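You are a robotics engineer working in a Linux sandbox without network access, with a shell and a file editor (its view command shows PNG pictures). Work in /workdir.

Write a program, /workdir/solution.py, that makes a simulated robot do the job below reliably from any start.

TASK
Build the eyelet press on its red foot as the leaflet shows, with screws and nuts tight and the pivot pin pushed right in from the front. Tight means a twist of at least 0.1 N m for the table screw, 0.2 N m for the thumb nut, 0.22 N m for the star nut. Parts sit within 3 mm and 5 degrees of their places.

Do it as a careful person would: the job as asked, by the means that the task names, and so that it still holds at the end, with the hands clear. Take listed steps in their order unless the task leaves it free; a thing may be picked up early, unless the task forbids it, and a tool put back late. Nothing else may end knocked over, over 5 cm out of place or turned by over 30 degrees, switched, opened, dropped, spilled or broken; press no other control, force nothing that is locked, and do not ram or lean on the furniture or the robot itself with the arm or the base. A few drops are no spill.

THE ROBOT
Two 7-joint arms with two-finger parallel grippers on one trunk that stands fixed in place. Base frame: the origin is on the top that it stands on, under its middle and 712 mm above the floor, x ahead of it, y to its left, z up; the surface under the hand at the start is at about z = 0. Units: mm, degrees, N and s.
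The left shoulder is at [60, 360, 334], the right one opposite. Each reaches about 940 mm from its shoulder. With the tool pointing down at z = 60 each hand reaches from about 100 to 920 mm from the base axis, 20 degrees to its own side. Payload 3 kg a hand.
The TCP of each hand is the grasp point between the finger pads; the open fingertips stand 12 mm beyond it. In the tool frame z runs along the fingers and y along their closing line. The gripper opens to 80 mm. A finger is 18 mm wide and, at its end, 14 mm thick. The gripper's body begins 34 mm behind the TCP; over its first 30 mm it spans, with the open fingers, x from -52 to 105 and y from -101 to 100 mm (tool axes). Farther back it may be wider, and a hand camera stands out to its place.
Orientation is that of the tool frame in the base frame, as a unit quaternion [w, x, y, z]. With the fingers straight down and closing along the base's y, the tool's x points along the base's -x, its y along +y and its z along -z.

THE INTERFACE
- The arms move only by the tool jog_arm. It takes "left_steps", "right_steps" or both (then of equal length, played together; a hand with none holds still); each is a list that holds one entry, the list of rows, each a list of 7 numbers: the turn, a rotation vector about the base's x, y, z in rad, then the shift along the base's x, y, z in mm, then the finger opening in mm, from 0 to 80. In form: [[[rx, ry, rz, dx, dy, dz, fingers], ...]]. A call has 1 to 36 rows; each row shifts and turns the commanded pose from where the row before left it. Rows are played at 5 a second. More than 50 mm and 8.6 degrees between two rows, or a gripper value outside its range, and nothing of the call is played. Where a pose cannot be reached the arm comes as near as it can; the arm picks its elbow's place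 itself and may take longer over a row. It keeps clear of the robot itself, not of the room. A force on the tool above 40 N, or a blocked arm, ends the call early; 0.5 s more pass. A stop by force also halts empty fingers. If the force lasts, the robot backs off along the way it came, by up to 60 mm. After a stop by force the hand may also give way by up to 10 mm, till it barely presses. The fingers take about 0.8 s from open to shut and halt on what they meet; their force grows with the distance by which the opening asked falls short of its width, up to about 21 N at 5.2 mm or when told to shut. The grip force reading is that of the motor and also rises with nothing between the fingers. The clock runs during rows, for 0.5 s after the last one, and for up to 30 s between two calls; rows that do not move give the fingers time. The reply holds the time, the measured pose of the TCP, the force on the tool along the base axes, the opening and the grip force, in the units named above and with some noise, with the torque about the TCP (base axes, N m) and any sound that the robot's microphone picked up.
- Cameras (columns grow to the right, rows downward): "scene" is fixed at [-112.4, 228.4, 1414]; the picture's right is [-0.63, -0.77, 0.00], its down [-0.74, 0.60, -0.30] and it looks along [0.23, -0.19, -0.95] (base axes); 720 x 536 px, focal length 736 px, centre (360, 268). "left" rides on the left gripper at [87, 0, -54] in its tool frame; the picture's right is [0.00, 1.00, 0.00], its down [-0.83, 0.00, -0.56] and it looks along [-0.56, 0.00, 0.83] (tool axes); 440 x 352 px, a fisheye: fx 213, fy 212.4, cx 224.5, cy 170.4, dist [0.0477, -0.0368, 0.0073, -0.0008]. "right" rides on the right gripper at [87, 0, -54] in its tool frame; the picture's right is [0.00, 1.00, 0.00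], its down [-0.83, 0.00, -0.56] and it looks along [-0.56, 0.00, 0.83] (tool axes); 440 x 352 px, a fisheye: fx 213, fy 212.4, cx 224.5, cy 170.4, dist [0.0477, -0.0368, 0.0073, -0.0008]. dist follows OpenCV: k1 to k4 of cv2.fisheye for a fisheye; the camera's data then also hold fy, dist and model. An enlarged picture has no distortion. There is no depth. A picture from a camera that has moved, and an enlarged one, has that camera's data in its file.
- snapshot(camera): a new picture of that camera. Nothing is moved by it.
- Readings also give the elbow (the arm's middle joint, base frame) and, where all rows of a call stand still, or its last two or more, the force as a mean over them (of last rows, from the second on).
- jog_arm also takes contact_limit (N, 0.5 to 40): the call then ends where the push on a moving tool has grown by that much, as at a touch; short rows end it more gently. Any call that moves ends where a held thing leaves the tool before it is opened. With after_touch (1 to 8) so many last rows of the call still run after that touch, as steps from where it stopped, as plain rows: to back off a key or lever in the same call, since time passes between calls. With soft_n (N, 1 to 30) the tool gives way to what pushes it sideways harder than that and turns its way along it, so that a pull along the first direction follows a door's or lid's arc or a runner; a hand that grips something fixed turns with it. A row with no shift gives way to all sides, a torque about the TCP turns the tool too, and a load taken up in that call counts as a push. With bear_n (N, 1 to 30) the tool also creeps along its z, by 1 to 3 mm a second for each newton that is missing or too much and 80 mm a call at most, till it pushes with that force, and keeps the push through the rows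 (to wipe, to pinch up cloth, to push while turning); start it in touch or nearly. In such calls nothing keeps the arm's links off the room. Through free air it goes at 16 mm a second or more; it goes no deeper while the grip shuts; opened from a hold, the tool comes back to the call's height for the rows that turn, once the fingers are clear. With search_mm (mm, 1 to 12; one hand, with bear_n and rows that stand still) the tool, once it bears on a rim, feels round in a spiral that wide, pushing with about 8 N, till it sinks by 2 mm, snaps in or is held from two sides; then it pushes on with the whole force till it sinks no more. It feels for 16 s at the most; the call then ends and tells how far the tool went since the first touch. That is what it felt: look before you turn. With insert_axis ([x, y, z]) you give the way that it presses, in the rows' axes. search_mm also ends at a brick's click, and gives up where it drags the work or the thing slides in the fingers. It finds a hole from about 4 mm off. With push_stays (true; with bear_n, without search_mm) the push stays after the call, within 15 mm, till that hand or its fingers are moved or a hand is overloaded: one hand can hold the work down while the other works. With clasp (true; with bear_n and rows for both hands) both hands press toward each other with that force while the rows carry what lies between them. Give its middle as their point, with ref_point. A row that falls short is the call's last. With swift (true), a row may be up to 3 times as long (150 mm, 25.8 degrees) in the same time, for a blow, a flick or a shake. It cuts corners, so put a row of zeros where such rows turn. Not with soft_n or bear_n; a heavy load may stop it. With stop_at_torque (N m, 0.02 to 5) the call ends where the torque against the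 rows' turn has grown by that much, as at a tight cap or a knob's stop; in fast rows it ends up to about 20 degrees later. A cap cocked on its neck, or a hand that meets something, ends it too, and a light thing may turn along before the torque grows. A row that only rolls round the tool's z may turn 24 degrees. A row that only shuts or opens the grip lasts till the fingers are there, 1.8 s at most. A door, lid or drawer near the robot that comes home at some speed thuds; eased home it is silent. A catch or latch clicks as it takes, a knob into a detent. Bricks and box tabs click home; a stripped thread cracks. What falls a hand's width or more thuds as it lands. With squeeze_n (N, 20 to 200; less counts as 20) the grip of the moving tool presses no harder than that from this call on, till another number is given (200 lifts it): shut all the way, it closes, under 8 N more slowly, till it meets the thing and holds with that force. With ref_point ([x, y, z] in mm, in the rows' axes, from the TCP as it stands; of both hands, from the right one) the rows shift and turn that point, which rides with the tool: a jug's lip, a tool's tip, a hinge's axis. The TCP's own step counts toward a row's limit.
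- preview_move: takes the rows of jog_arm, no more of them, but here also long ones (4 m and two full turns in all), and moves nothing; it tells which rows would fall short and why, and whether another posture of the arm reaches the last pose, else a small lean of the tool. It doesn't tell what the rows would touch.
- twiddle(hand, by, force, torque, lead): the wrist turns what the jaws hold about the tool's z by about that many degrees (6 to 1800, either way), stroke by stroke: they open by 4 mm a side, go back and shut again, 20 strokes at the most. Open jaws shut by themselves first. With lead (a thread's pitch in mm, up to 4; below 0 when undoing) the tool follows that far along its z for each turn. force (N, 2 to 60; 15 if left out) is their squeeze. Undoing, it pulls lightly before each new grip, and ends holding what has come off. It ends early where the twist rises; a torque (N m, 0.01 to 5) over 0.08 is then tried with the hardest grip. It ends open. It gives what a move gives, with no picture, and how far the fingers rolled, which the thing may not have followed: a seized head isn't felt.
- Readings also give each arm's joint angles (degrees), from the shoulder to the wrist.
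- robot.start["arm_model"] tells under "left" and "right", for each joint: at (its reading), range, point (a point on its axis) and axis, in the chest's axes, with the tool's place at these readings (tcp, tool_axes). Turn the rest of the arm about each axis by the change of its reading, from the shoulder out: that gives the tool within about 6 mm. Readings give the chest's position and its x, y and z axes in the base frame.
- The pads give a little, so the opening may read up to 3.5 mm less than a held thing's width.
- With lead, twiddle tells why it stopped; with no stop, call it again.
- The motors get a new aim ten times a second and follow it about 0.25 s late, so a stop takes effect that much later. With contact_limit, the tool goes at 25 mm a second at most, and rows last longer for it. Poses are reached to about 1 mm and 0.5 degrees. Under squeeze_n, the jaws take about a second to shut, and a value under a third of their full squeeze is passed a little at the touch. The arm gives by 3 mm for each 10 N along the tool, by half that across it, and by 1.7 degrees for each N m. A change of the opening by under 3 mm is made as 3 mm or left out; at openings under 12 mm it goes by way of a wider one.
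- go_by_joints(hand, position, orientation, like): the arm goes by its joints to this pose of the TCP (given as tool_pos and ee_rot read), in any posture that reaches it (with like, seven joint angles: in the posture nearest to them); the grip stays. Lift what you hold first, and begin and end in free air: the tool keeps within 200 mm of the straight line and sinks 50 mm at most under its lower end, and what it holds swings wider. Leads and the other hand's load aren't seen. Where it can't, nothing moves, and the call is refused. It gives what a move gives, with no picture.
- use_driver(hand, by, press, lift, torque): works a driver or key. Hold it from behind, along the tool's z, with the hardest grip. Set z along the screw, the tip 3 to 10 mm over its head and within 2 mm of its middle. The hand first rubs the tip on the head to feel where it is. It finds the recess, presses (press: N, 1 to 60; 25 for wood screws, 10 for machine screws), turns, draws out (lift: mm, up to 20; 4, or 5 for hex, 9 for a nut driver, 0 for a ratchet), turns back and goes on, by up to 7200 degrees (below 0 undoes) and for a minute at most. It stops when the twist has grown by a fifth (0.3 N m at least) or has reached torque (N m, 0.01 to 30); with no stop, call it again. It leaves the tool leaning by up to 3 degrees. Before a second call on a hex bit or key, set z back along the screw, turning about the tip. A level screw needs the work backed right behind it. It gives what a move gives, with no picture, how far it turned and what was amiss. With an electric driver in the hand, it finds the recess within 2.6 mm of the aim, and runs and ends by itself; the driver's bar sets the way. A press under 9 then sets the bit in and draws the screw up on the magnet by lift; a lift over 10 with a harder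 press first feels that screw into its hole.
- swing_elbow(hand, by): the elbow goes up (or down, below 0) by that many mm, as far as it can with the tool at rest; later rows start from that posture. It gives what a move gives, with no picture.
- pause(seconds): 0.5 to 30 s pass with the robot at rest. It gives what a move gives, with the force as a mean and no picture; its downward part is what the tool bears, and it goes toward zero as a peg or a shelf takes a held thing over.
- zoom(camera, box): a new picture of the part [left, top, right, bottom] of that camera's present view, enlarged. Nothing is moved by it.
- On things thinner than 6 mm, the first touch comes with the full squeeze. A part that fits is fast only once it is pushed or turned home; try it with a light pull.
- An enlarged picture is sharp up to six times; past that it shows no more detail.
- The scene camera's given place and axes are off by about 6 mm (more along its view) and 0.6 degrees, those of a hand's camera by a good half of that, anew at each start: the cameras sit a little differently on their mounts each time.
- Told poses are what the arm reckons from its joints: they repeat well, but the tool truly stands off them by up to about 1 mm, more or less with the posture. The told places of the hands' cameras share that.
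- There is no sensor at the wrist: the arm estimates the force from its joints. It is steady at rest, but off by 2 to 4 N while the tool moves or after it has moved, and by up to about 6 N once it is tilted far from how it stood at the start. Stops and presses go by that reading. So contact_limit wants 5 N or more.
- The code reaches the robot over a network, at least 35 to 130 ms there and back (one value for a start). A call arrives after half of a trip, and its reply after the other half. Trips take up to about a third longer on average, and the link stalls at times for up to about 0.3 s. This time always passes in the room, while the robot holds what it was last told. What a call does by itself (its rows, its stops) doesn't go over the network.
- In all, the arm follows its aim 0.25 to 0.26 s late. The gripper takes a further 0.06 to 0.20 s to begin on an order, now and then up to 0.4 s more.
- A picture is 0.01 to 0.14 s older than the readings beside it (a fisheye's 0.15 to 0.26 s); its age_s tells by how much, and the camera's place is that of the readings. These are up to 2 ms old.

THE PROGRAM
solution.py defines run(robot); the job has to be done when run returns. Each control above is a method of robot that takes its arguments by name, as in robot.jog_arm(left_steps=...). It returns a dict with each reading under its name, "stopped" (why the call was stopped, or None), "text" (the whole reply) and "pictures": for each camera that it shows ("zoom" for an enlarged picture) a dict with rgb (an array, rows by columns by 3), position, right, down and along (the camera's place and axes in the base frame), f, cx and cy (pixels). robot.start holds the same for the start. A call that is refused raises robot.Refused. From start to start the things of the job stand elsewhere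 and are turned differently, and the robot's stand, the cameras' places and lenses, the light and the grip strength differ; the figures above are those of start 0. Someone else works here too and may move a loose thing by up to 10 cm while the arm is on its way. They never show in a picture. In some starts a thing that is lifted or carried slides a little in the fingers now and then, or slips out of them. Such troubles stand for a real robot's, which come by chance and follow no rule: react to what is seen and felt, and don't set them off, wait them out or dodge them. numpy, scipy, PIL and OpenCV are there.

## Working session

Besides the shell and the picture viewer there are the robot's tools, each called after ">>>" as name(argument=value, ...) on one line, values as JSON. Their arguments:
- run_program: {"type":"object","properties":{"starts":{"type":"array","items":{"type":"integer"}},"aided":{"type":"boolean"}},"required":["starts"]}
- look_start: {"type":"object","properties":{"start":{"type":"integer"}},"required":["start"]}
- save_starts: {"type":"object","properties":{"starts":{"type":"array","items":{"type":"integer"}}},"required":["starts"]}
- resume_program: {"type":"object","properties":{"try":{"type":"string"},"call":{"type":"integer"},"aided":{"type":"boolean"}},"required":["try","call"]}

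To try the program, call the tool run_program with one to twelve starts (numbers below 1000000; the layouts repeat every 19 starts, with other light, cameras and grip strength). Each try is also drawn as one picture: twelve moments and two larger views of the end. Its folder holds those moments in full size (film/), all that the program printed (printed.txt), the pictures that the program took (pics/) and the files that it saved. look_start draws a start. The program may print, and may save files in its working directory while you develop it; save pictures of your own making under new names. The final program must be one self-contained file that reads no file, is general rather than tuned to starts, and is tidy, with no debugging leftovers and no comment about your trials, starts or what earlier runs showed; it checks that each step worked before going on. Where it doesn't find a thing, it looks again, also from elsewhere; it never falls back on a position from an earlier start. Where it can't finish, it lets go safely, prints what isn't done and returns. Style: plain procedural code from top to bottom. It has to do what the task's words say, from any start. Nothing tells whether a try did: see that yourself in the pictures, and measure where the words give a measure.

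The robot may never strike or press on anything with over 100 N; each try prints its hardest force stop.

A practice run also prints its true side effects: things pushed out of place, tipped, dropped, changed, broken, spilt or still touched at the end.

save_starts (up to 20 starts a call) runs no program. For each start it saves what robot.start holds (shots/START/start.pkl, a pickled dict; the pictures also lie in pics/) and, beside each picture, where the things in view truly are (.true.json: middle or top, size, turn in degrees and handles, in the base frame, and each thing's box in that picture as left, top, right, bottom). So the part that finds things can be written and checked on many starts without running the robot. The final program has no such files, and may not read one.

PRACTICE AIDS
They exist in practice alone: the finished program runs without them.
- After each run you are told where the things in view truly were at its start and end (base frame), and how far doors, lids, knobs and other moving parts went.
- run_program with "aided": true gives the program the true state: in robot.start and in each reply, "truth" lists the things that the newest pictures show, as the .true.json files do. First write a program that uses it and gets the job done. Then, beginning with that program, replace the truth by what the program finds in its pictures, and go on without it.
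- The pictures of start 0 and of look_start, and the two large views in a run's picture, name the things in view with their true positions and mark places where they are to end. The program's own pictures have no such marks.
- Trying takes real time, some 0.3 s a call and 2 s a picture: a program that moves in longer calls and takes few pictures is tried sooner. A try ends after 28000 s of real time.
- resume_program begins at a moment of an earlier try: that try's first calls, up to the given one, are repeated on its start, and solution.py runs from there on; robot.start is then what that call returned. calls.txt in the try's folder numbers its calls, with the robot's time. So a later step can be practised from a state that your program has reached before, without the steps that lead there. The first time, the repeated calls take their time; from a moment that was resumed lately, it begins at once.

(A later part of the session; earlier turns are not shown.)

```bash
cd /workdir && cat dev/plan.py dev/grasp.py
```

```text
BACK_WALL, SIDE_WALL_FROM_FAN, LEAST_SIDE_ROOM = 695., 440., 590.
ARM_MARGIN = 25.
# How much wider than a thing the fingers open.
PLAY = 12.


def kind(name):
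    return name.rstrip('12')


def model_of(name):
    return MODELS[kind(name)]


def seat_of(name):
    base, seat, _ = SEATS[name]
    return state['things'][base] @ seat


def ball_of(name, pose):
    return ball_round(carry(pose, model_of(name)['skin']))


def without(things, *names):
    return {name: pose for name, pose in things.items() if name not in names}


def points_of(things):
    return np.concatenate([np.zeros((0, 3))] + [carry(pose, model_of(name)['skin']) for name, pose in things.items()])


def lowest(name, pose):
    return points_of({name: pose})[:, 2].min()


def grounded(name, pose):
    """The pose, shifted so that the thing rests on the top with its middle over the origin."""
    return frame(-np.r_[ball_of(name, pose)[:2], lowest(name, pose)]) @ pose


def level_at(point, things):
    """The height of the top at this place, or of the plate that lies there."""
    points = points_of({name: things[name] for name in ('tray', 'foot', 'table') if name in things})
    return points[(np.linalg.norm((points - point)[:, :2], axis=1) < 4) & (points[:, 2] < 29), 2].max(initial=0).round(1)


def thinned(points, gap):
    return points[np.unique(np.round(points / gap) @ [1, 1e3, 1e6], return_index=True)[1]]


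def surroundings(things, others, floor=0.):
    """What an arm keeps clear of: things, walls, a level below it, the stand and the given balls of the other arm."""
    side = state['things']['fan'][1, 3] + SIDE_WALL_FROM_FAN if 'fan' in state['things'] else LEAST_SIDE_ROOM
    points = points_of(things)
    return dict(points=points, tree=cKDTree(np.r_[thinned(points, 6), [[0, 0, -1e3]]], leafsize=32), side=side,
                floor=floor, others=np.r_[STAND, BERTHS, others])


def other_arm(hand):
    return robot_balls(OTHER[hand], read(OTHER[hand], 'joint angles'), carried_balls(OTHER[hand]), ARM_MARGIN)


def ball_gaps(these, those):
    """Least gap between each row's balls and the others."""
    squares = (dot(these[..., :3], these[..., :3])[..., None] + dot(those[..., :3], those[..., :3])[..., None, :]
               - 2 * these[..., :3] @ np.swapaxes(those[..., :3], -1, -2))
    return (np.sqrt(np.maximum(squares, 0)) - these[..., 3:] - those[..., None, :, 3]).min((-1, -2))


def room_gaps(balls, around):
    x, y, z, radius = np.moveaxis(balls, -1, 0)
    nearest = around['tree'].query(balls[..., :3], distance_upper_bound=105)[0]
    return (np.min([nearest, BACK_WALL - x, around['side'] - y, z - around['floor']], axis=0) - radius).min(-1)


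def clearance(hand, joints, around, carried=None):
    """The free space round the arm in each posture; the hand and its load count if their balls are given."""
    poses, links = arm_balls(hand, joints)
    grip = carry_balls(poses, hand_balls(60) if carried is None else carried)
    outer = np.concatenate([links[:, 7:], grip], 1)
    counted = links[:, 7:] if carried is None else outer
    return np.min([room_gaps(counted, around), ball_gaps(counted, around['others']),
                   ball_gaps(outer[:, 9:], links[:, :6]), np.full(len(poses), 40)], axis=0)


def load_balls(name, hold):
    points = thinned(carry(hold, model_of(name)['skin']), 12)
    return np.c_[points, np.full(len(points), 8)]


def carried_balls(hand):
    balls = hand_balls(float(read(hand, 'width')))
    return np.r_[balls, load_balls(*state['held'][hand])] if hand in state['held'] else balls


def box_gap(pose, opening, points, radii=0.):
    """The free space between the hand and points or balls, up to 15."""
    local, radii, gap = (points - pose[:3, 3]) @ pose[:3, :3], radii + np.zeros(len(points)), 15.
    near = (np.abs(local - [25, 0, -70]) - radii[:, None] < [100, 120, 105]).all(1)
    local, radii = local[near], radii[near]
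    local[:, 1] = np.abs(local[:, 1])
    for low, high in hand_boxes(opening) if len(local) else ():
        outside = np.maximum(np.maximum(low - local, local - high), 0)
        gap = min(gap, (np.sqrt(dot(outside, outside)) - radii).min())
    return gap


def hand_heights(pose, opening):
    """The height of each of the hand's boxes over the top."""
    return pose[2, 3] + (hand_boxes(opening) * [pose[2, 0], -abs(pose[2, 1]), pose[2, 2]]).min(1).sum(1)


def hand_gap(pose, opening, balls):
    """The free space between the hand and the balls or the top; what lies under the fingertips doesn't count."""
    heights = hand_heights(pose, opening)
    if heights.min() < .5:
        return 0.
    balls = balls[balls[:, 2] + balls[:, 3] > min(heights[0] - .5, heights[1:].min() - 6)]
    return min(heights[3:].min(), box_gap(pose, opening, balls[:, :3], balls[:, 3]))


def hands_gap(*grips):
    """The free space between two hands, each given by its pose and its width, while either comes or goes open."""
    gap = 15.
    for ((pose, width), (other, wide)), back in product((grips, grips[::-1]), (0, 20, 50)):
        gap = gap and min(gap, box_gap(pose @ frame((0, 0, -back)), width + PLAY, carry(other, hand_points(wide))))
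    return gap


def awkwardness(hand, joints):
    level = np.abs(forward(hand, joints)[1]['axis4'][:, 2])
    return 12 * level ** 2 + (joints[:, 2] / 60) ** 2 + (np.maximum(0, 22 - joint_room(joints)) / 6) ** 2


def posture_for(hand, poses, around, carried=None, near=None):
    """The cost and the joint angles (at the first pose) of the best posture that follows the poses freely."""
    chain = inverse(hand, poses[0])
    if not len(chain):
        return np.inf, None
    cost = awkwardness(hand, chain) + (0 if near is None else np.abs(chain - near).max(1) / 60)
    keep = np.argsort(cost)[:24:2]
    starts = chain = chain[keep]
    cost, gap = cost[keep], clearance(hand, starts, around, carried)
    worst = np.zeros(len(starts))
    for pose in poses[1:]:
        options = inverse(hand, pose)
        if not len(options):
            return np.inf, None
        jumps = np.linalg.norm(chain[:, None] - options, axis=2)
        chain = options[jumps.argmin(1)]
        worst = np.maximum(worst, awkwardness(hand, chain) + np.maximum(0, jumps.min(1) - 50) / 5)
        gap = np.minimum(gap, clearance(hand, chain, around))
    cost = np.where(gap > 2, cost + worst + ((40 - gap) / 12) ** 2 + 4 * np.maximum(0, 12 - gap), np.inf)
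    return cost.min(), starts[cost.argmin()]


def route(hand, goal, around, detour):
    """Postures from the present one to the goal with free straight ways between them."""
    start, carried, chance = read(hand, 'joint angles'), carried_balls(hand), state['chance']
    ends = clearance(hand, np.array([start, goal]), around, carried)
    nodes = np.array([start, goal])
    for spread in (0, 10, 20, 35, 50)[2 * detour:]:
        extra = start + chance.uniform(-.1, 1.1, (8 * spread, 1)).clip(0, 1) * (goal - start)
        extra = extra + spread * (chance.normal(size=extra.shape) * [1, .6, .6, .8, .6, .8, 1] - [0, .5, 0, .3, 0, 0, 0])
        extra = extra[joint_room(extra) > 6]
        if len(extra):
            nodes = np.r_[nodes[:2], extra[clearance(hand, extra, around, carried) > 32]]
        lengths = np.linalg.norm((nodes[:, None] - nodes) * [1, 1, 1, 1, .5, .5, .3], axis=2) + 15
        lengths[:2, :2] *= not detour
        free = set()
        for _ in range(120):
            before = dijkstra(lengths, indices=1, return_predecessors=True)[1]
            if before[0] < 0:
                break
            order = [0]
            while order[-1] != 1:
                order.append(before[order[-1]])
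            for a, b in zip(order, order[1:]):
                if (a, b) not in free:
                    way = between(nodes[a], nodes[b], 4)
                    need = np.min([np.full(len(way), 22), *[gap - 3 + .3 * np.linalg.norm(way - end, axis=1)
                                                           for gap, end in zip(ends, (start, goal))]], axis=0)
                    if (clearance(hand, way, around, carried) < need).any():
                        lengths[a, b] = lengths[b, a] = 0
                        break
                    free.add((a, b))
            else:
                return nodes[order[1:]]
    raise Blocked(f'no free way for the {hand} arm')


def go_by_joints(hand, posture):
    pose = forward(hand, posture)[0][0]
    stopped = ask('go_by_joints', hand=hand, position=pose[:3, 3].tolist(), like=posture.tolist(),
                  orientation=np.roll(Rotation.from_matrix(pose[:3, :3]).as_quat(), 1).tolist())['stopped']
    if stopped or not alike(tool(hand), pose, 15, 6):
        raise Blocked(f'the {hand} arm was stopped on its way')


def travel(hand, goal, floor=100.):
    """Takes the arm through free air to a posture. Where the robot refuses a stretch, it tries other ways, also from higher up."""
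    state['plans'].pop(hand, None)
    floor = min(floor, (carry_balls(tool(hand)[None], carried_balls(hand))[0] @ [0, 0, 1, -1]).min() - 12)
    around = surroundings(state['things'], other_arm(hand), floor)
    for refusals in range(10):
        try:
            for stop in route(hand, goal, around, refusals > 0):
                start = read(hand, 'joint angles')
                count = int(np.ceil(((np.abs(stop - start) - 1) / [45, 45, 50, 50, 70, 70, 150]).max()))
                for posture in np.linspace(start, stop, count + 1)[1:]:
                    go_by_joints(hand, posture)
            return
        except state['robot'].Refused:
            if refusals % 3 == 2:
                glide(hand, raised(tool(hand), 30), 5, contact_limit=10)
    raise Blocked(f'the robot finds no way for the {hand} arm')


def rests(hand):
    """Postures in which an arm waits, high and folded."""
    around = surroundings(state['things'], np.zeros((0, 4)))
    options = np.array([[-turn, -30, 0, 115, 0, 95, 0] for turn in (45, 80, 0, -30)], float)
    return options[clearance(hand, options, around, hand_balls(80)) > 30]
ANY_WAY, FOUR_WAYS, TWO_WAYS, CROSSWAYS = range(0, 360, 15), (0, 90, 180, 270), (0, 180), (90, 270)
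# The turns about z that leave a thing the same.
SAME = dict(table=TWO_WAYS, tube=FOUR_WAYS, star=range(0, 360, 60),
            **dict.fromkeys(('screw', 'anvil', 'thumb', 'spring', 'collar', 'ram'), ANY_WAY))
# Where a thing is gripped: x, height of the fingertips, yaws, width, drawback.
GRIPS = dict(table=[(0, 1.5, (0,), 54, 0), (18, 1.5, TWO_WAYS, 54, 9)], screw=[(0, 15, (0,), 11, 0), (0, 17, (0,), 11, 6)],
             anvil=[(0, 21.5, (0,), 20, 0)], thumb=[(0, 6.5, (0,), 25.8, 0)], tube=[(0, 46, (0,), 32, 0)],
             guide=[(0, 1.5, TWO_WAYS, 48, 0), (-8, 1.5, TWO_WAYS, 48, 1), (0, 1.5, CROSSWAYS, 36, 2), (8, 1.5, TWO_WAYS, 48, 4)],
             arm=[(50, 58, (180,), 25.4, 0), (50, 58, (0,), 25.4, 3), (100, 6, TWO_WAYS, 34, 14), (10, 6, TWO_WAYS, 34, 16)],
             spring=[(0, 10, (0,), 22.6, 0), (0, 15, (0,), 22.6, 3)], collar=[(0, 1.2, (0,), 32, 0)], ram=[(0, 80, (0,), 22, 0)],
             star=[(0, 6, (0,), 36, 0), (0, 6, (30,), 38, 3)], pin=[(-13, -10, (0,), 19, 0), (-13, -7.5, (0,), 19, 2)],
             lever=[(-60, -6, (0,), 11.8, 2), (-60, -6, (180,), 11.8, 0), (-36, -6, TWO_WAYS, 11.8, 4),
                    (-100, -6, TWO_WAYS, 17.6, 12), (-2, 1, TWO_WAYS, 11.8, 12)],
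             driver=[(-42, -11, TWO_WAYS, 33, 0), (-17, -11, TWO_WAYS, 27, 3), (-65, -11, TWO_WAYS, 34, 6)])
# Where a thing that has fallen over is pinched: point, closing direction, width.
PINCHES = dict(screw=[((0, 0, 2), LEFT, 5.9)], anvil=[((0, 0, 7), LEFT, 9.8)], spring=[((0, 0, 1), LEFT, 22.6)],
               tube=[((0, 0, 15), LEFT, 32)], ram=[((0, 0, 45), LEFT, 11.8), ((0, 0, 10), LEFT, 11.8)],
               thumb=[((0, 0, 4), LEFT, 25.8)], star=[((0, 0, 4), LEFT, 36), ((0, 0, 4), AHEAD, 38)],
               guide=[*[(point, LEFT, 48) for point in ((0, 0, 3), (16, 0, 4), (-16, 0, 4))],
                      *[((0, y, 4), AHEAD, 36) for y in (21, -21)]],
               lever=[((x, 0, 0), UP, width) for x, width in ((-90, 17.6), (-30, 14), (0, 24))],
               arm=[((x, 0, 10.8), UP, 21.6) for x in (82, 100)], pin=[((0, 22, 0), AHEAD, 8)])
BEFORE_CAMERA = (45, 0, -20)
# The hand's tilts and their drawbacks.
TILTS = {0: 0, 15: 4, -15: 5, 30: 8, -30: 10, 45: 14, -45: 18, 8: 20, -8: 20, 52: 20, 55: 24}
# At its flattest tilts the hand stays back by so much that the fingers only just reach the middle of a thing.
SETBACKS = {52: 5, 55: 7}


def usable(name, grips):
    """Those of the grips in which the open hand is clear of the thing; the best first."""
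    return sorted((row for row in grips if box_gap(row[1], row[2] + PLAY, model_of(name)['skin']) > 1.5), key=first)


def grips_of(name):
    """Rows of drawback, the tool's pose in the thing's frame, and width; the best first."""
    rows = []
    for x, tips, yaws, width, drawback in GRIPS[kind(name)]:
        for tilt, cost in TILTS.items():
            height = tips + 12 * np.cos(np.radians(tilt)) + 10 * abs(np.sin(np.radians(tilt)))
            poses = [frame((x, 0, height), yaw) @ frame((SETBACKS.get(tilt, 0), 0, 0), 0, tilt) @ FLIP
                     for yaw in (TWO_WAYS if name == 'pin' else yaws)]
            rows += [(drawback + cost, frame(yaw=90 * (name == 'pin')) @ pose, width) for pose in poses]
    return usable(name, rows)


def upright(grip):
    return grip[2, 2] < -.995


def firm(grip):
    return grip[2, 2] < -np.cos(np.radians(min(SETBACKS) - 2))


def fallen(pose):
    return pose[2, 2] < .9


def pinches_of(name, pose, spots):
    """Like grips_of, for a thing that lies in this pose and is pinched at one of these spots."""
    rows, floor = [], max(0, lowest(name, pose))
    for (point, closing, width), side, (tilt, cost) in product(spots, (1, -1), TILTS.items()):
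        grip, across = pose @ frame(point), side * pose[:3, :3] @ closing
        if abs(across[2]) < .4:
            down = unit(across * across[2] - UP)
            grip[:3, :3] = np.c_[np.cross(across, down), across, down]
            grip = grip @ frame(tilt=tilt) @ frame((np.clip(tilt / 3, -5, 5), 0, -4))
            grip = raised(grip, max(0, floor + 1.2 - hand_heights(grip, width + PLAY)[0]))
            if carry(inv(grip) @ pose, point)[2] < 11.7:
                rows.append((cost, inv(pose) @ grip, width))
    return usable(name, rows)


def clutches_of(name, pose):
    """Pinches from any side. A thing may turn in them, so they only serve to get it into the open."""
    skin, middle, spots = points_of({name: pose}), ball_of(name, pose)[:3], list(PINCHES.get(kind(name), ()))
    for across in np.c_[disc(2, sides=18)[:9], np.zeros(9)]:
        extent = (skin - middle) @ across
        if np.ptp(extent) + PLAY < 80:
            spots.append((carry(inv(pose), middle + across * (extent.max() + extent.min()) / 2), across @ pose[:3, :3], np.ptp(extent)))
    return [(drawback + 12 + width / 6, grip, width) for drawback, grip, width in pinches_of(name, pose, spots)]


def equals(name, pose):
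    """Rows of a cost and a pose in which the thing is as good as in this one."""
    return [(0, pose @ frame(yaw=yaw)) for yaw in SAME.get(kind(name), (0,))]


def takeable(name, pose, width):
    """Like equals, with the poses into which the closing fingers would rock the lever."""
    rolls = (6, -6, 12, -12) if name == 'lever' and width < 15 else ()
    return equals(name, pose) + [(0, pose @ frame(roll=roll)) for roll in rolls]


def scenes_for(hand, things):
    """For each posture in which the other arm may wait: a cost, that posture, and the surroundings; the best first."""
    around, waits = surroundings(things, np.zeros((0, 4))), rests(OTHER[hand])
    there = np.abs(waits - read(OTHER[hand], 'joint angles')).max(1) < 10
    costs = np.where(there, 0, 8 if hand in state['held'] else 2 * (there.any() | (np.arange(len(waits)) > 0)))
    arms = [robot_balls(OTHER[hand], wait, hand_balls(80), ARM_MARGIN) for wait in waits]
    return [(costs[index], waits[index], dict(around, others=np.r_[around['others'], arms[index]])) for index in np.argsort(costs)]


def tightness(poses, opening, solids, spare):
    """The cost of how near the hand comes to things, and to the columns, in these poses."""
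    gap = spare + min(hand_gap(pose, opening, solids) for pose in poses)
    if gap < 2:
        return np.inf
    berth = min([9] + [berth_gap(pose, opening) for pose in poses if ball_gaps(np.r_[pose[:3, 3], 0][None], BERTHS) < 170])
    return np.inf if berth < 0 else (max(0, 11 - gap) / 3) ** 2 + ((9 - berth) / 2) ** 2


def ways_out(bend):
    """Rows of a cost, a sidestep and a direction in which the hand may leave from just above a grip; the best first."""
    slants = [-bend[:3, 2], *[unit(np.r_[side, height]) for height in (1.5, .4) for side in disc(2, sides=8)]]
    return [(0, LEVEL, UP), *[(3, LEVEL, slant) for slant in slants], *[(10, frame((*side, 0)), UP) for side in disc(100, sides=8)]]


def way_out(bend, sidestep, direction, opening, load, solids, around):
    """The cost of a way out, and the pose at its end, from which the arm can travel."""
    poses = np.array([frame(direction * way) @ sidestep @ bend for way in range(0, 300, 20)])
    balls = carry_balls(poses, np.r_[hand_balls(opening), load])
    free = np.minimum(room_gaps(balls, dict(around, floor=100.)), ball_gaps(balls, around['others']) - 20)
    last = np.minimum(free, 24).argmax()
    if free[last] < 16 or last > 0 and room_gaps(balls[int(sidestep is LEVEL):last + 1, -len(load):], around).min() < -3:
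        return np.inf, None
    return tightness([(bend + poses[0]) / 2, *poses[:last + 1]], opening, solids, 0) + last / 10, poses[last]


def reach(hand, name, places, grip, width, scenes, moves=(LEVEL,), rise=25., limit=np.inf, spare=0.):
    """The cheapest way to have the gripped thing at one of the places, moved from it by each of the moves."""
    around, best, options, opening = scenes[0][2], dict(cost=limit), [], width + PLAY
    solids = np.r_[np.c_[around['points'], np.zeros(len(around['points']))], STAND]
    solids = solids[np.linalg.norm((solids[:, :3] - places[0][1][:3, 3])[:, :2], axis=1) < 420]
    load = load_balls(name, inv(grip))
    for cost, place in places:
        poses = [place @ move @ grip for move in moves]
        if poses[0][2, 2] < -.55 and abs(poses[0][2, 1]) < .42 and len(inverse(hand, poses[0])):
            blind = np.linalg.norm(solids[:, :3] - carry(poses[0], BEFORE_CAMERA), axis=1).min(initial=99) < 18
            cost += 57 * abs(poses[0][2, 1]) + 3 * blind
            way = [*poses, *[raised(poses[0], height) for height in np.arange(rise, 5, -15)]]
            cost += tightness([raised(pose, spare / 2) for pose in way], opening, solids, spare)
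            cost += 10 * sum(alike(poses[0], pose, 15, angle) for side, pose in state['failed'] if side == hand for angle in (25, 181))
            options.append((cost, place, poses))
    for cost, place, poses in sorted(options, key=first):
        for more, wait, around in scenes:
            if cost + more + .5 > best['cost']:
                break
            least, bend = posture_for(hand, poses, around)[0], raised(poses[0], rise)
            for detour, sidestep, direction in ways_out(bend):
                if cost + more + least + detour > best['cost']:
                    break
                squeeze, top = way_out(bend, sidestep, direction, opening, load, solids, around)
                total, corner = cost + more + detour + squeeze, sidestep @ bend
                if total + least < best['cost']:
                    effort, joints = posture_for(hand, [*np.linspace(top, corner, 3), *poses], around)
                    if total + effort < best['cost']:
                        best = dict(cost=total + effort, hand=hand, place=place, grip=grip, width=width, bend=bend, top=top,
                                    corners=[] if sidestep is LEVEL else [corner], joints=joints, wait=wait)
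    return best if 'hand' in best else None


def lift_for(name, things):
    """How far a thing has to go straight up before it is free of what it stands in."""
    if name in SEATS and SEATS[name][0] in state['placed'] + ['foot']:
        offset = (things[name] - seat_of(name))[:3, 3]
        if np.linalg.norm(offset[:2]) < 10:
            return max(25, SEATS[name][2] + 6 - offset[2])
    return dict(ram=40, tube=18).get(name, 25)


def second_grip(name, own, grips, setting):
    """The plan for the first of the grips that has a setting and that the other hand can take while this one holds on."""
    for drawback, grip, width in grips:
        options = [spin @ grip for _, spin in equals(name, LEVEL)]
        gaps = [(hands_gap(own, (option, width)), option) for option in options if option[:3, 2] @ own[0][:3, 2] < .55]
        gaps = [(min(gap, 6) + 2 * option[:3, 0] @ own[0][:3, 2], option) for gap, option in gaps if gap > 2.5]
        plan = gaps and setting(grip, width, drawback + 8)
        if plan:
            return dict(plan, then=(max(gaps, key=first)[1], width))
    return None


def plan_move(name, things, goals, moves=(LEVEL,), rise=25., suits=None, limit=90., anyhow=False):
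    """The cheapest way to take the thing so that it can be set down at one of the goals, or None.

    A thing that has fallen over may be passed to the other hand on the way.
    """
    scenes, best = {hand: scenes_for(hand, without(things, name)) for hand in HANDS}, None
    usual = clutches_of(name, things[name]) if anyhow else [row for row in grips_of(name) if not suits or suits(row[1])]
    pinches = pinches_of(name, things[name], PINCHES.get(kind(name), ())) if fallen(things[name]) and not anyhow else []
    for (drawback, grip, width), hand in product(pinches + usual, HANDS):
        places = [(0, things[name])] if anyhow else takeable(name, things[name], width)
        taking = drawback + 2 < limit and reach(hand, name, places, grip, width, scenes[hand],
                                                rise=lift_for(name, things), limit=limit - drawback)

        def setting(grip, width, extra, hand=OTHER[hand]):
            spent = drawback + taking['cost'] + extra
            plan = spent + 1 < limit and (not suits or suits(grip)) and (
                reach(hand, name, goals, grip, width, scenes[hand], moves, rise, limit - spent) if goals else dict(cost=0, place=None))
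            return plan and dict(taking, total=spent + plan['cost'], goal=plan['place'], anyhow=anyhow)
        plan = taking and (setting(grip, width, 0, hand) or pinches and second_grip(name, (grip, width), usual, setting))
        if plan:
            best, limit = plan, plan['total']
    return best


def roominess(outlines, things):
    """For outlines on the top, from 70 down: how much room there is round each, and how well both hands reach it."""
    def away(points):
        return cKDTree(np.asarray(points)[:, :2]).query(outlines)[0].min(1)
    points = thinned(points_of(things), 8)
    ranges = np.array([away([SHOULDER[hand]]) for hand in HANDS])
    wants = [(away(points[points[:, 2] > 70]) - 110) * .5, (away(points_of({'foot': things['foot']})) - 80) * .5,
             (away([[0, 0]]) - 160) * .4, (ranges.min(0) - 280) * .4, (600 - ranges.max(0)) * .1]
    return np.minimum(away(points), 70) + np.minimum(wants, 0).sum(0)


def free_places(name, things, as_it_lay=False):
    """Rows of a cost and a pose on the top with room round it, for the thing upright or as it lay."""
    others, last, rows = without(things, name), things[name] if name in things else state['trail'][name][0], []
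    spots = np.array([[x, y] for x in range(140, 520, 20) for y in range(-420, 421, 20)], float)
    resting = grounded(name, last) if as_it_lay else UPRIGHT[kind(name)][0][0]
    for yaw in range(0, 360, 45):
        outline = thinned(carry(frame(yaw=yaw) @ resting, model_of(name)['skin']) * [1, 1, 0], 15)
        room = roominess(spots[:, None] + outline[:, :2], others)
        for _ in range(4):
            best = spots[room.argmax()]
            rows.append(((70 - room.max()) / 6, frame((*best, 0), yaw) @ resting))
            room[np.linalg.norm(spots - best, axis=1) < 90] = -np.inf
    return rows
```

```bash
cd /workdir && cat dev/survey.py dev/drive.py dev/parts.py
```

```text
LOOSE = ['tray', 'driver', 'table', 'anvil', 'guide', 'thumb', 'tube', 'arm', 'spring', 'collar', 'star', 'lever']
TRAY_PLACES = dict(screw1=frame((-73.2, 52, 8)), screw2=frame((-30, 52, 8)), ram=frame((72.1, 52, 8)), pin=frame((69.75, -56, 20)))
CELLS = [np.array([x, y, 0.]) for x in (110, 330, 550) for y in range(-770, 700, 220)]
HIGH = 425.


def begin(robot):
    state.update(robot=robot, reading=dict(robot.start), lens={}, mount={}, whites={}, things={}, placed=[], homes={},
                 trail={}, held={}, width={}, opening=dict(left=80., right=80.), plans={}, tried=None, failed=[], doubted=[],
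                 done=set(), surveys=0, chance=np.random.default_rng(0))
    for camera in (*HANDS, 'scene'):
        picture = ask('snapshot', camera=camera)['pictures'][camera]
        place = inv(tool(camera) if camera in HANDS else np.eye(4)) @ camera_pose(picture)
        state['lens'][camera], state['mount'][camera], state['whites'][camera] = dict(picture, place=place), np.eye(4), []
    for hand in HANDS:
        glide(hand, raised(tool(hand), 520 - tool(hand)[2, 3]))


def visit(hand, pose, floor=100.):
    """Takes the tool to a pose in free air, if it can get there."""
    around = surroundings(state['things'], other_arm(hand), floor)
    joints = posture_for(hand, [pose], around, carried_balls(hand), read(hand, 'joint angles'))[1]
    if joints is None or joint_room(joints) < 8 or clearance(hand, joints[None], around, carried_balls(hand))[0] < 15:
        return False
    try:
        travel(hand, joints, floor)
    except Blocked:
        return False
    jog(hand, [STILL] * 2)
    return True


def park(hand, floor=100.):
    options = rests(hand)
    if np.abs(options - read(hand, 'joint angles')).max(1).min() > 12:
        travel(hand, options[0], floor)


def overview(camera):
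    """Pictures of the top from where the camera is: close ones for the parts and wide ones for the tall things."""
    eye = ((tool(camera) if camera in HANDS else np.eye(4)) @ state['lens'][camera]['place'])[:3, 3]
    close = [look(camera, cell, 185) for cell in CELLS if np.linalg.norm((cell - eye)[:2]) < .8 * eye[2]]
    wide = [look(camera, (480, y, 130), 400) for y in (-150, 300)]
    return [view for view in close if view], [view for view in wide if view]


def survey():
    """Pictures of the whole top from high above, each time from other places."""
    floor = 100. if 'fan' in state['things'] and 'leaflet' in state['things'] else HIGH
    taken, (x, aside, tilt) = [], ((340, 0, 20), (250, -90, 12), (430, 90, 28))[state['surveys'] % 3]
    state['surveys'] += 1
    for hand in HANDS:
        park(hand, floor)
    taken.append(overview('scene'))
    for hand, places in (('left', (290, 20)), ('right', (-190, -480))):
        for y in places:
            if visit(hand, frame((x, y + aside, 520), 0, tilt) @ FLIP, floor):
                taken.append(overview(hand))
        park(hand, floor)
    return sum((close for close, _ in taken), []), sum((wide for _, wide in taken), [])


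def calibrate(camera, views, loose):
    """Fits the camera's mount, and within the given looseness the foot's place, to pictures of the foot."""
    foot, mount, sightings = state['things']['foot'], state['mount'][camera], []
    for view in views:
        middle = dict(view, aim=carry(foot, (50, 0, 0)))
        guesses = suggest(middle, 36, [('foot', LEVEL, yaw_of(foot) + np.array([-2, 0, 2]))], 1.5)
        if guesses:
            pose, score, _ = settle('foot', max(guesses, key=lambda guess: guess[0])[2], [view], (4, 6, .6, 3), (12, 8, 5, 3))
            if score > .3:
                sightings.append((screened(view, 'foot', pose, all_things()), inv(eye_of(view)) @ pose))
    if len(sightings) < .6 * len(views) or not sightings:
        return False
    views = [view for view, _ in sightings]
    spread = np.r_[6, 6, 8, .6, .6, .6, loose, loose, loose / 3]

    def placed(x):
        return [inv(view['told'] @ mount @ nudge(x[:6])) @ foot @ nudge([x[6], x[7], 0, 0, 0, x[8]]) for view in views]

    def misses(x):
        marks = [[0, -40, 20], [0, 40, 20], [117, 0, 20], [117, 0, 100]]
        return np.r_[np.ravel([carry(a, marks) - carry(b, marks) for a, (_, b) in zip(placed(x), sightings)]), x / spread]
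    x = least_squares(misses, np.zeros(9), loss='soft_l1').x
    x += fit(MODELS['foot'], views, lambda more: placed(x + more), spread / 2, (8, 5, 4, 3, 2, 2))
    state['mount'][camera], state['things']['foot'] = mount @ nudge(x[:6]), foot @ nudge([x[6], x[7], 0, 0, 0, x[8]])
    return True


def calibrate_hand(hand):
    park(OTHER[hand])
    views, foot = [], state['things']['foot']
    for turn, height in ((0, 170), (90, 250), (180, 170), (270, 250)):
        for more, higher in ((0, 0), (30, 0), (-30, 0), (0, 90), (45, 90), (-45, 90)):
            if visit(hand, foot @ frame((40, -10, height + higher), turn + more) @ FLIP):
                views += [look(hand, carry(foot, (x, 0, 20)), 75) for x in (0, 100)]
                break
    views = [view for view in views if view]
    if len(views) < 4 or not calibrate(hand, views, 8):
        raise Trouble(f'the {hand} camera could not be set by the foot')


def find_standing(names, views):
    """Finds things that stand the right way up; the tray brings the small parts that are kept in it."""
    things = state['things']
    missing = find(names, views, 120)
    for name in names:
        if name not in [*missing, *LYING]:
            things[name][2, 3] = 0 if name == 'tray' else level_at(things[name][:3, 3], without(things, name))
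    if 'tray' in names and 'tray' in things:
        things.update({name: things['tray'] @ place for name, place in without(TRAY_PLACES, *state['homes']).items()})
    return missing


def take_stock(_):
    """Finds everything on the top and sets the cameras by the foot."""
    close, wide, missing, things = [], [], ['foot', 'leaflet', 'fan'], state['things']
    for _ in range(3):
        if missing:
            more_close, more_wide = survey()
            close, wide = close + more_close, wide + more_wide
            missing = (find([name for name in missing if name == 'foot'], more_close, 120, slack=7)
                       + find([name for name in missing if name != 'foot'], wide, 330, step=6, slack=7))
    if missing:
        raise Trouble('not found: ' + ', '.join(missing))
    things['foot'][2, 3] = 0
    for hand in HANDS:
        calibrate_hand(hand)
    if not calibrate('scene', best_views(things['foot'], [view for view in close if view['camera'] == 'scene'], 'foot'), .01):
        close = [view for view in close if view['camera'] != 'scene']
    for name, yaws in (('leaflet', [0]), ('fan', range(-10, 11, 5))):
        guesses = [things[name] @ frame((-35, 0, 0), yaw) @ frame((35, 0, 0)) for yaw in yaws]
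        fits = [settle(name, guess, wide, (10, .1, .01, 3), (8, 5, 3, 2), 1.5) for guess in guesses]
        things[name] = max(fits, key=lambda row: row[1])[0]
    missing = find_standing(LOOSE, close)
    for _ in range(2):
        missing = missing and find_standing(missing, survey()[0])
    state['first seen'] = dict(things)


def close_views(name, pose, count=2, margin=15):
    """Pictures of a thing's place from several sides, taken by a free hand from as near as it gets."""
    views, middle = [], ball_of(name, pose)[:3]
    hands = sorted(set(HANDS) - set(state['held']), key=lambda hand: np.linalg.norm(SHOULDER[hand] - middle))
    offsets = [(0, 0, 140), (0, 0, 220), *[(*side, 160) for side in disc(200, sides=6)], *[(*side, 260) for side in disc(340, sides=8)]]
    for offset, hand, yaw in product(offsets, hands, (0, 120, 240, 60, 180, 300)):
        if len(views) < count:
            park(OTHER[hand])
            if visit(hand, frame(middle + offset, yaw) @ FLIP):
                views += regard(hand, name, pose, margin)
    return views


def ways_to_rest(name, level=0):
    """Rows of the name, a pose in which the thing may rest on this level, and the yaws in which it is looked for."""
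    rows = UPRIGHT[kind(name)][:1]
    for tilt, roll in FALLEN.get(kind(name), ()):
        step = 360 if tilt == 180 and kind(name) in AXES else 4 if ball_of(name, LEVEL)[3] > 40 else 10
        rows.append((grounded(name, frame(tilt=tilt, roll=roll)), range(0, 360, step)))
    return [(name, raised(pose, level), yaws) for pose, yaws in rows]


def levelled(name, pose):
    """The pose of a round thing, spun about its axis so that the fingers would close on it along a level line."""
    axis = AXES.get(kind(name))
    spins = [pose] if axis is None else [pose @ nudge([0, 0, 0, *angle * np.eye(3)[axis]]) for angle in range(360)]
    return max(spins, key=lambda spun: spun[2, 0 if axis == 2 else 2])


def examine(name, place, hints):
    """Searches round a place from near by, for the thing resting in any way or leaning. Gives rows of a score and a pose."""
    views, things, rows = close_views(name, place, 3, 40), all_things(), []
    middle = ball_of(name, place)[:3]
    poses = [pose for pose in [place, *hints] if np.linalg.norm((ball_of(name, pose)[:3] - middle)[:2]) < 50]
    levels = {level_at(middle + [*shift, 0], things) for shift in [(0, 0), *disc(30, sides=4), *disc(70, sides=8)]}
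    if 'arm' in state['placed'] and max(levels) > 15:
        levels.add(seat_of('spring')[2, 3])
    for level in levels:
        poses += [raised(pose, level - lowest(name, pose)) for _, _, pose in candidates(ways_to_rest(name, level), views, 45, 1.5, 0, 6)
                  if level_at(ball_of(name, pose)[:3], things) < level + 1]
    for pose in poses if views else ():
        for less, spread in ((0, (2, .3, .01, 3)), (.05, (4, 8, 10, 6))):
            seen, score, sight = settle(name, pose, views, spread, things=things)
            if lowest(name, seen) > min(8, lowest(name, pose)) - 1.5 and not overlap(name, seen, without(things, 'foot', *state['placed'])):
                rows.append((score * min(1, sight) - less, raised(seen, max(0, -lowest(name, seen)))))
    return rows


def hints_for(name):
    """Poses in which a lost thing may be: where it was last, in its seat, or standing or leaning in a hole of the tray."""
    hints = state['trail'].get(name, [])[:3]
    if name in SEATS and SEATS[name][0] in ['foot', *state['placed']]:
        hints += [raised(seat_of(name), height) for height in np.arange(0, SEATS[name][2] + 4, 7)]
    for other, place in TRAY_PLACES.items():
        if kind(other) == kind(name) and 'tray' in state['things']:
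            leans = [frame((0, 0, 5), yaw, 25) for yaw in range(0, 360, 45) if kind(name) == 'screw']
            hints += [state['things']['tray'] @ place @ lean for lean in [LEVEL, *leans]]
    return hints


def search(name, views):
    """Finds a lost thing, however it lies: the views suggest places, and a hand looks at these from near by."""
    hints = hints_for(name)
    likely = [(score - (np.linalg.norm((pose - hints[0])[:2, 3]) / 3000 if name in state['trail'] else 0), pose)
              for score, _, pose in candidates(ways_to_rest(name), views, 120, count=10)]
    places = [pose for score, pose in sorted(likely, key=first, reverse=True) if score > .1]
    rows, been = [(.27, None)], []
    for place in [*places[:2], *hints, *places[2:]]:
        middle = ball_of(name, place)[:2]
        if max(rows, key=first)[0] < .42 and len(been) < 7 and all(np.linalg.norm(middle - other) > 30 for other in been):
            been.append(middle)
            rows += [(score - .07 * min(2, sum(alike(pose, other, 8, 181) for other in state['doubted'])), pose)
                     for score, pose in examine(name, place, hints)]
    pose = max(rows, key=first)[1]
    if pose is not None:
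        standing = frame((*pose[:2, 3], level_at(pose[:3, 3], state['things'])), yaw_of(pose))
        state['things'][name] = levelled(name, standing if alike(pose, standing, 2.5, 4) else pose)


def forget(name):
    """Notes that a thing is no longer where it was."""
    state['trail'].setdefault(name, []).insert(0, state['things'].pop(name))


def doubt(name):
    """Notes that what was taken for this thing may be something else."""
    state['doubted'].append(state['things'][name])
    forget(name)


def refresh():
    """Looks over the whole top again, and searches for the things that are not where they were noted."""
    views, things = survey()[0], state['things']
    for name in LOOSE:
        seen = name in things and name not in state['placed'] and best_views(things[name], views, name)
        if seen:
            _, score, sight = settle(name, things[name], seen, (1, .1, .01, 1), slack=1.5)
            if sight > .5 and score < .75 * SURE.get(name, .4):
                forget(name)
    if 'tray' not in things:
        find_standing(['tray'], views)
    for name in ['driver', *SEATS]:
        if name not in all_things():
            search(name, views)
REAR, TIP_DOWN = frame((-80, 0, 0), tilt=90), frame((0, 0, 101), tilt=90)
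SCREW_TWIST = .45


def leaves_rear_free(grip):
    return upright(grip) and hands_gap((grip, 33), (REAR, 33)) > 5


def from_behind(hand):
    return state['held'][hand][1][2, 0] > .9


def get_driver():
    """Gives the hand that holds the driver from behind."""
    hand = holder('driver') or fetch('driver', [], suits=leaves_rear_free)
    if not from_behind(hand):
        mark('held driver')
        state['first grip'] = inv(state['held'][hand][1]), state['width'][hand]
        hand_over(hand, REAR, 33)
        mark('passed driver')
    return holder('driver')


def shaft_end(views):
    """The pixel at which the driver ends, from the edges that stay put in pictures with different backgrounds."""
    slopes = [sum(dot(slope, slope) for slope in (cv2.Sobel(view['tone'], cv2.CV_32F, *order) for order in ((1, 0), (0, 1))))
              / (4 * view['grain']) ** 2 for view in views]
    lasting = np.sqrt(np.sort(slopes, axis=0)[1])
    for least in (7, 10, 14, 5):
        mask = cv2.morphologyEx(np.uint8(lasting > least), cv2.MORPH_CLOSE, np.ones((1, 25)))
        count, labels, stats, _ = cv2.connectedComponentsWithStats(cv2.morphologyEx(mask, cv2.MORPH_OPEN, np.ones((41, 15))))
        if count > 1:
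            rows, columns = np.nonzero(labels == 1 + stats[1:, cv2.CC_STAT_AREA].argmax())
            end = columns[rows < rows.min() + 20]
            if 4.5 < len(end) / 20 * 245 / views[0]['f'] < 8.3:
                return np.array([np.median(end) + .5, rows.min() + 2])
    raise Trouble('the tip of the driver is not to be seen')


def see_tip(hand):
    """Sees how the driver, held from behind, leans in the fingers."""
    start, views, length = tool(hand), [], np.linalg.norm(carry(state['held'][hand][1], (101, 0, 0)))
    for shift in disc(30, sides=5):
        glide(hand, start @ frame((*shift, 0)), contact_limit=10)
        views += pictures(hand, carry(tool(hand), (0, 0, 181)), 55)
    eye = state['lens'][hand]['place'] @ state['mount'][hand]
    ray = unit(eye[:3, :3] @ np.r_[(shaft_end(views) - views[0]['centre']) / views[0]['f'], 1])
    ahead = -ray @ eye[:3, 3]
    tip = eye[:3, 3] + ray * (ahead + np.sqrt(length ** 2 + ahead ** 2 - eye[:3, 3] @ eye[:3, 3]))
    log('TIP', views[-1]['n'], tip)
    state['held'][hand] = 'driver', nudge([0, 0, 0, *np.degrees(np.cross(UP, tip / length))]) @ frame((0, 0, length - 101), tilt=-90)


def touch_with_tip(hand, place, within):
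    """Lowers the upright driver onto a place; gives how far above it the tip seems to have stopped."""
    target = seen_shift(hand, 'foot', place[:3, 3]) @ place @ TIP_DOWN @ inv(state['held'][hand][1])
    careful(hand, raised(target, 22))
    careful(hand, raised(target, within))
    line_up(hand, raised(target, within), .4)
    advance(hand, -UP, 2 * within + 2, 6)
    return (tool(hand) - target)[2, 3]


def turn_driver(hand):
    """Presses the bit on a screw's head and turns it, till the twist has grown or the wrist has had its turn. Tells which."""
    before = read(hand, 'ft_torque')[2]
    jog(hand, [STILL] * 5, bear_n=10)
    idle, twists = (before + read(hand, 'ft_torque')[2]) / 2, [0, 0]
    while len(twists) < 22 and np.mean(twists[-2:]) < SCREW_TWIST:
        jog(hand, [[0, 0, -np.radians(5), 0, 0, 0]] * 2 + [STILL] * 2, bear_n=10)
        twists.append(read(hand, 'ft_torque')[2] - idle)
    log('   turns', np.array(twists), read(hand, 'width'))
    jog(hand, [[0, 0, np.radians(2.5), 0, 0, 2]] * 6)
    return np.mean(twists[-2:]) >= SCREW_TWIST


def drive_once(name):
    """Sets the bit on a screw and gives it the wrist's whole turn at the most. Tells if the screw got tight."""
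    hand, foot = get_driver(), state['things']['foot']
    head = foot @ frame((SEATS[name][1][0, 3], 0, 32))
    plan = bring(hand, [(0, head @ frame(yaw=yaw) @ TIP_DOWN) for yaw in ANY_WAY], [frame(roll=roll) for roll in range(0, 201, 50)], 40)
    head = plan['place'] @ inv(TIP_DOWN)
    see_tip(hand)
    longer = touch_with_tip(hand, frame(carry(foot, (0, 16, 28)) - head[:3, 3]) @ head, 10)
    log('longer', longer)
    state['held'][hand] = 'driver', state['held'][hand][1] @ frame((longer, 0, 0))
    careful(hand, raised(tool(hand), 44), limit=20)
    careful(hand, raised(head, 40) @ TIP_DOWN @ inv(state['held'][hand][1]))
    see_tip(hand)
    touch_with_tip(hand, head, 3.5)
    tight = turn_driver(hand)
    careful(hand, raised(tool(hand), (plan['top'] - tool(hand))[2, 3]), 2, 20)
    return tight


def drive(name):
    """Tightens a screw that has been run down: the bit turns on the head till it drops in and the twist has grown."""
    if not any(drive_once(name) for _ in range(3)):
        raise Trouble(f'{name} did not get tight')


def put_back(name):
    """Lays the driver where it was taken from, or beside that place."""
    if name not in state['homes']:
        return
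    home, others = state['homes'][name], cKDTree(points_of(without(state['things'], name)))
    strayed = (state['first seen'].get(name, home) - home)[:3, 3] * [1, 1, 0]
    home = frame(unit(strayed) * min(np.linalg.norm(strayed) / 2, 35)) @ home
    if name in state['things'] and alike(state['things'][name], home, 30, 15):
        return
    places = [(np.hypot(*shift) / 3, frame((*shift, 0)) @ home) for shift in [(0, 0), *disc(30, sides=6), *disc(60, sides=8)]]
    goals = [(cost, place) for cost, place in places if others.query(points_of({name: place}))[0].min() > 3]
    goals.append((np.linalg.norm(strayed) / 3, state['homes'][name]))
    hand = holder(name) or fetch(name, goals)
    if from_behind(hand):
        hand_over(hand, *state['first grip'])
    try:
        set_down(holder(name), goals)
    except NoWay:
        put_aside(holder(name))
        set_down(fetch(name, goals), goals)
SIDEWAYS, OTHER_SIDE, LENGTHWAYS = frame(roll=90), frame(roll=-90), frame(tilt=90)
SHEET, CAGE = frame(tilt=-63.2), frame((0, 0, 265), tilt=-90)
CHEEK = [[34.3, 22], [66.3, 22], [66.3, 71], [59.3, 78], [41.3, 78], [34.3, 71]]
STAR = disc(2, sides=48) * (17.25 + 1.93 * np.cos(np.arange(48) * np.pi / 4))[:, None]
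MODELS = dict(
    foot=build(prism(oblong(194, 84, 50, 0, 12), 1, 19), prism(oblong(190, 80, 50), 19, 20, ''), hole(disc(10.3), 20),
               *[hole(disc(5.8, x), 20) for x in (-28, 28)],
               *[prism(disc(10.4, x, side * y), 20, 24.3, 't', weight=.3) for x, y in ((-33, 35), (137, 31)) for side in (1, -1)],
               prism(disc(6.1, 63), 20, 40.4, 's'), prism(oblong(20, 20, 117), 20, 98.5, 'bs', weight=2),
               prism(oblong(16.5, 16.5, 117), 98.5, 101.7, 't'), prism(disc(8, 117), 101.7, 121.2, 's'), gap=4),
    tray=build(prism(oblong(199, 148), 0, 8, 'tb'), prism(oblong(90.7, 32, -50, 52, 4), 8, 17.5, 't'),
               prism(oblong(32, 32, 22.2, 52, 4), 8, 19.8, 't'), hole(disc(10.4, 22.2, 52), 19.8),
               prism(oblong(32, 32, 72.1, 52, 4), 8, 37.5, 't'), prism(oblong(11.7, 23.8, -24), 8, 13, 't'),
               *[prism(oblong(7.3, 6, x, y), 8, 20.5, 't') for x in (61.5, 78) for y in (-36.5, -50.3)], gap=5),
    leaflet=build(prism(oblong(54, 123, 46, -134, 7), -1, 0, 't', SHEET, 2), prism(oblong(297, 420, 148.5), -2, 0, 't', SHEET),
                  *[hole(oblong(88, 80, 141 + 88 * row, 80 * column), 0, SHEET, .5) for row in (0, 1) for column in range(-2, 3)],
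                  *[hole(oblong(88, width, 53, y), 0, SHEET, .5) for width, y in ((80, 160), (160, 40), (160, -120))], gap=10),
    fan=build(prism(disc(40, 10, -75), 40, 42, '', CAGE),
              *lathed(CAGE, (-5, 200, ''), (28, 268, '')), prism(disc(268), 28, 38, 't', CAGE, 3),
              *lathed(CAGE, (38, 268, ''), (73, 185, 't'), (81, 90, 't')),
              prism(disc(100), -110, -5, '', CAGE), prism(disc(205, -10), 0, 22, 't'),
              prism(disc(60, 40), 22, 220, ''), prism(disc(70, -62), 22, 55, ''), gap=12),
    driver=build(*lathed(LENGTHWAYS, (-25, 24.8, ''), (-8, 25.5, 'bs'), (-3, 23, 's'), (0, 16, 'st')),
                 *lathed(LENGTHWAYS, (-103, 18, ''), (-100, 26, 'bs'), (-95, 31, 's'), (-88, 32.5, 'st'), (-58, 32.5, 's'),
                         (-40, 29.5, 's'), (-25, 24.8, 's')),
                 prism(disc(6), 0, 86, 'st', LENGTHWAYS), *lathed(LENGTHWAYS, (86, 5.6, ''), (97, 5.4, 's'), (101, 1.5, 's'))),
    table=build(prism(oblong(80, 54, corner=4.2), 0, 8), hole(disc(10.9), 8), *[hole(disc(6.65, x), 8) for x in (-28, 28)]),
    screw=build(prism(disc(11), 18, 21.3), prism(disc(5.9), 1, 18, 's'), prism(disc(9), 21.3, 22, ''), prism(disc(4), 0, 1, ''), gap=2),
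    anvil=build(prism(disc(20), 20.5, 30), prism(disc(9.8), 0, 20.5, 's'), prism(disc(5), 30, 34, 't', weight=.3)),
    guide=build(prism(oblong(36, 48, corner=2), 0, 10), prism(oblong(5, 48, -15.5), 10, 18, 'ts'), hole(disc(6.6, 4), 10)),
    thumb=build(prism(disc(25.8), 6.8, 16), prism(disc(15), 0, 6.8, 'bs'), hole(disc(6.3), 16)),
    tube=build(prism(oblong(32, 32, corner=3.4), 0, 60), hole(oblong(20.9, 20.9), 60)),
    arm=build(prism(oblong(156, 34, 59, 0, 7.8), 0, 21.6), hole(oblong(20.6, 20.6, 117), 21.6), hole(disc(13), 22),
              prism(disc(30.9, sides=12), 21.6, 24.6, 't'), prism(CHEEK, 6.7, 12.7, at=SIDEWAYS),
              prism(CHEEK, -12.7, -6.7, at=SIDEWAYS), prism(oblong(3, 13.4, 35.8), 22, 56.9, 't'),
              hole(disc(8.8, 50.3, 65), 12.7, SIDEWAYS), hole(disc(8.8, 50.3, -65), 12.7, OTHER_SIDE)),
    spring=build(prism(disc(22.2), .5, 24.5), hole(disc(15), 24.5), prism(disc(19), 0, .5, '')),
    collar=build(prism(disc(32), 0, 8), hole(disc(9), 8)),
    ram=build(prism(disc(22), 79.5, 88), prism(disc(11.8), 0, 79.5, 's')),
    star=build(prism(STAR, 5, 16), prism(disc(18), 0, 5, 'bs'), hole(disc(8.5), 16)),
    lever=build(prism(disc(17.6), -130, -76, 'bs', LENGTHWAYS), prism(oblong(64, 11.8, -44), -7, 7, 'tb'),
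                prism([[-8, -12], [8, -12], [12, -8], [12, 8], [8, 12], [-8, 12], [-12, 8], [-12, -8]], -5.9, 5.9, at=SIDEWAYS),
                hole(disc(9), 5.9, SIDEWAYS), hole(disc(9), 5.9, OTHER_SIDE)),
    pin=build(prism(disc(19), 0, 12, at=SIDEWAYS), prism(disc(8), -36, 0, 's', SIDEWAYS)),
)
NEUTRAL = (-.05, .03)
COLOURS = dict(leaflet=((-1.3, -.4), (.15, .7), (.02, .3)), fan=((-.7, .2), (-.7, -.15), (-.2, .05)),
               foot=((-1.3, -.7), (.4, .7), (.15, .35)), arm=((-1.35, -.7), (.35, .65), (.12, .3)),
               tray=((-.9, -.2), (.55, 1.1), (-.25, -.05)), driver=((-.9, -.2), (-.8, -.3), (-.05, .2)),
               table=((-.95, -.4), (0, .18), NEUTRAL), collar=((-.95, -.4), (0, .18), NEUTRAL),
               screw=((-1, -.2), (0, .25), NEUTRAL), ram=((-.9, -.2), (0, .2), NEUTRAL),
               guide=((-.6, .3), (0, .22), NEUTRAL), spring=((-1.3, -.6), (-.55, -.25), (-.03, .08)),
               anvil=((-1.15, -.4), (.6, 1.15), (-.27, -.1)), thumb=((-1.15, -.4), (.6, 1.15), (-.27, -.1)),
               pin=((-.8, -.2), (.9, 1.3), (-.45, -.28)), tube=((-1.6, -.8), (-.08, .1), NEUTRAL),
               star=((-1.6, -.85), (-.08, .1), NEUTRAL), lever=((-1.7, -.95), (-.08, .1), NEUTRAL))
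LEVEL, ALL_ROUND = np.eye(4), range(0, 360, 4)
# The poses of things that are the right way up, and the yaws in which they are looked for.
UPRIGHT = dict(foot=[(LEVEL, ALL_ROUND)], tray=[(LEVEL, ALL_ROUND)], leaflet=[(LEVEL, range(-20, 21, 2))],
               fan=[(LEVEL, range(-30, 51, 5))], driver=[(frame((0, 0, 12.3), tilt=3.5), range(0, 360, 3))],
               table=[(LEVEL, range(0, 180, 6))], guide=[(LEVEL, range(0, 360, 9))], tube=[(LEVEL, range(0, 90, 10))],
               arm=[(LEVEL, ALL_ROUND)], star=[(LEVEL, range(0, 60, 12))], anvil=[(LEVEL, [0]), (frame((0, 0, 8)), [0])],
               lever=[(frame((0, 0, height), tilt=-1.3), ALL_ROUND) for height in (12.3, 20.3)],
               pin=[(frame((0, 0, 9.4), roll=-8.7), range(0, 360, 10))],
               **{name: [(LEVEL, [0])] for name in ('thumb', 'spring', 'collar', 'screw', 'ram')})
# The tilts and rolls in which parts may come to rest when they fall.
FALLEN = dict(screw=[(81.5, 0), (180, 0)], anvil=[(76, 0), (90, 0), (152, 0)], thumb=[(51.5, 0), (90, 0), (180, 0)],
              guide=[(90, 0), (-90, 0), (14.5, 180), (0, 90), (0, -90)], tube=[(90, 0)], arm=[(0, 92), (0, -92)], spring=[(90, 0)],
              ram=[(86.3, 0), (180, 0)], star=[(0, 90), (180, 0)], lever=[(2, 90)], pin=[(0, 90)])
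# These lie on their sides, at a height and a slope that have to be seen.
LYING = ('lever', 'driver')
# The axes of round things.
AXES = dict(driver=0, pin=1, **dict.fromkeys(('screw', 'anvil', 'thumb', 'spring', 'collar', 'ram'), 2))
# The score from which a thing counts as found, where it isn't the usual one.
SURE = dict(leaflet=.28, fan=.28, tray=.28, driver=.27)
# The leaflet's order: what each part sits on, its seat there, and how far before the seat it first meets something.
SEATS = dict(table=('foot', frame((0, 0, 20)), 0), screw1=('foot', frame((-28, 0, 16)), 12), screw2=('foot', frame((28, 0, 16)), 12),
             anvil=('foot', frame((0, 0, 7.5)), 20.5), guide=('foot', frame((59, 0, 20)), 20.5),
             thumb=('foot', frame((63, 0, 30)), 10.5), tube=('foot', frame((117, 0, 20)), 101.5),
             arm=('foot', frame((0, 0, 80)), 41.5), spring=('arm', frame((0, 0, 22)), 3),
             collar=('foot', frame((117, 0, 102)), 19.5), ram=('arm', frame((0, 0, -31.5)), 79.5),
             star=('foot', frame((117, 0, 110)), 11.5), lever=('arm', frame((50.3, 0, 65)), 25),
             pin=('arm', frame((50.3, -12.7, 65)), 36))
```

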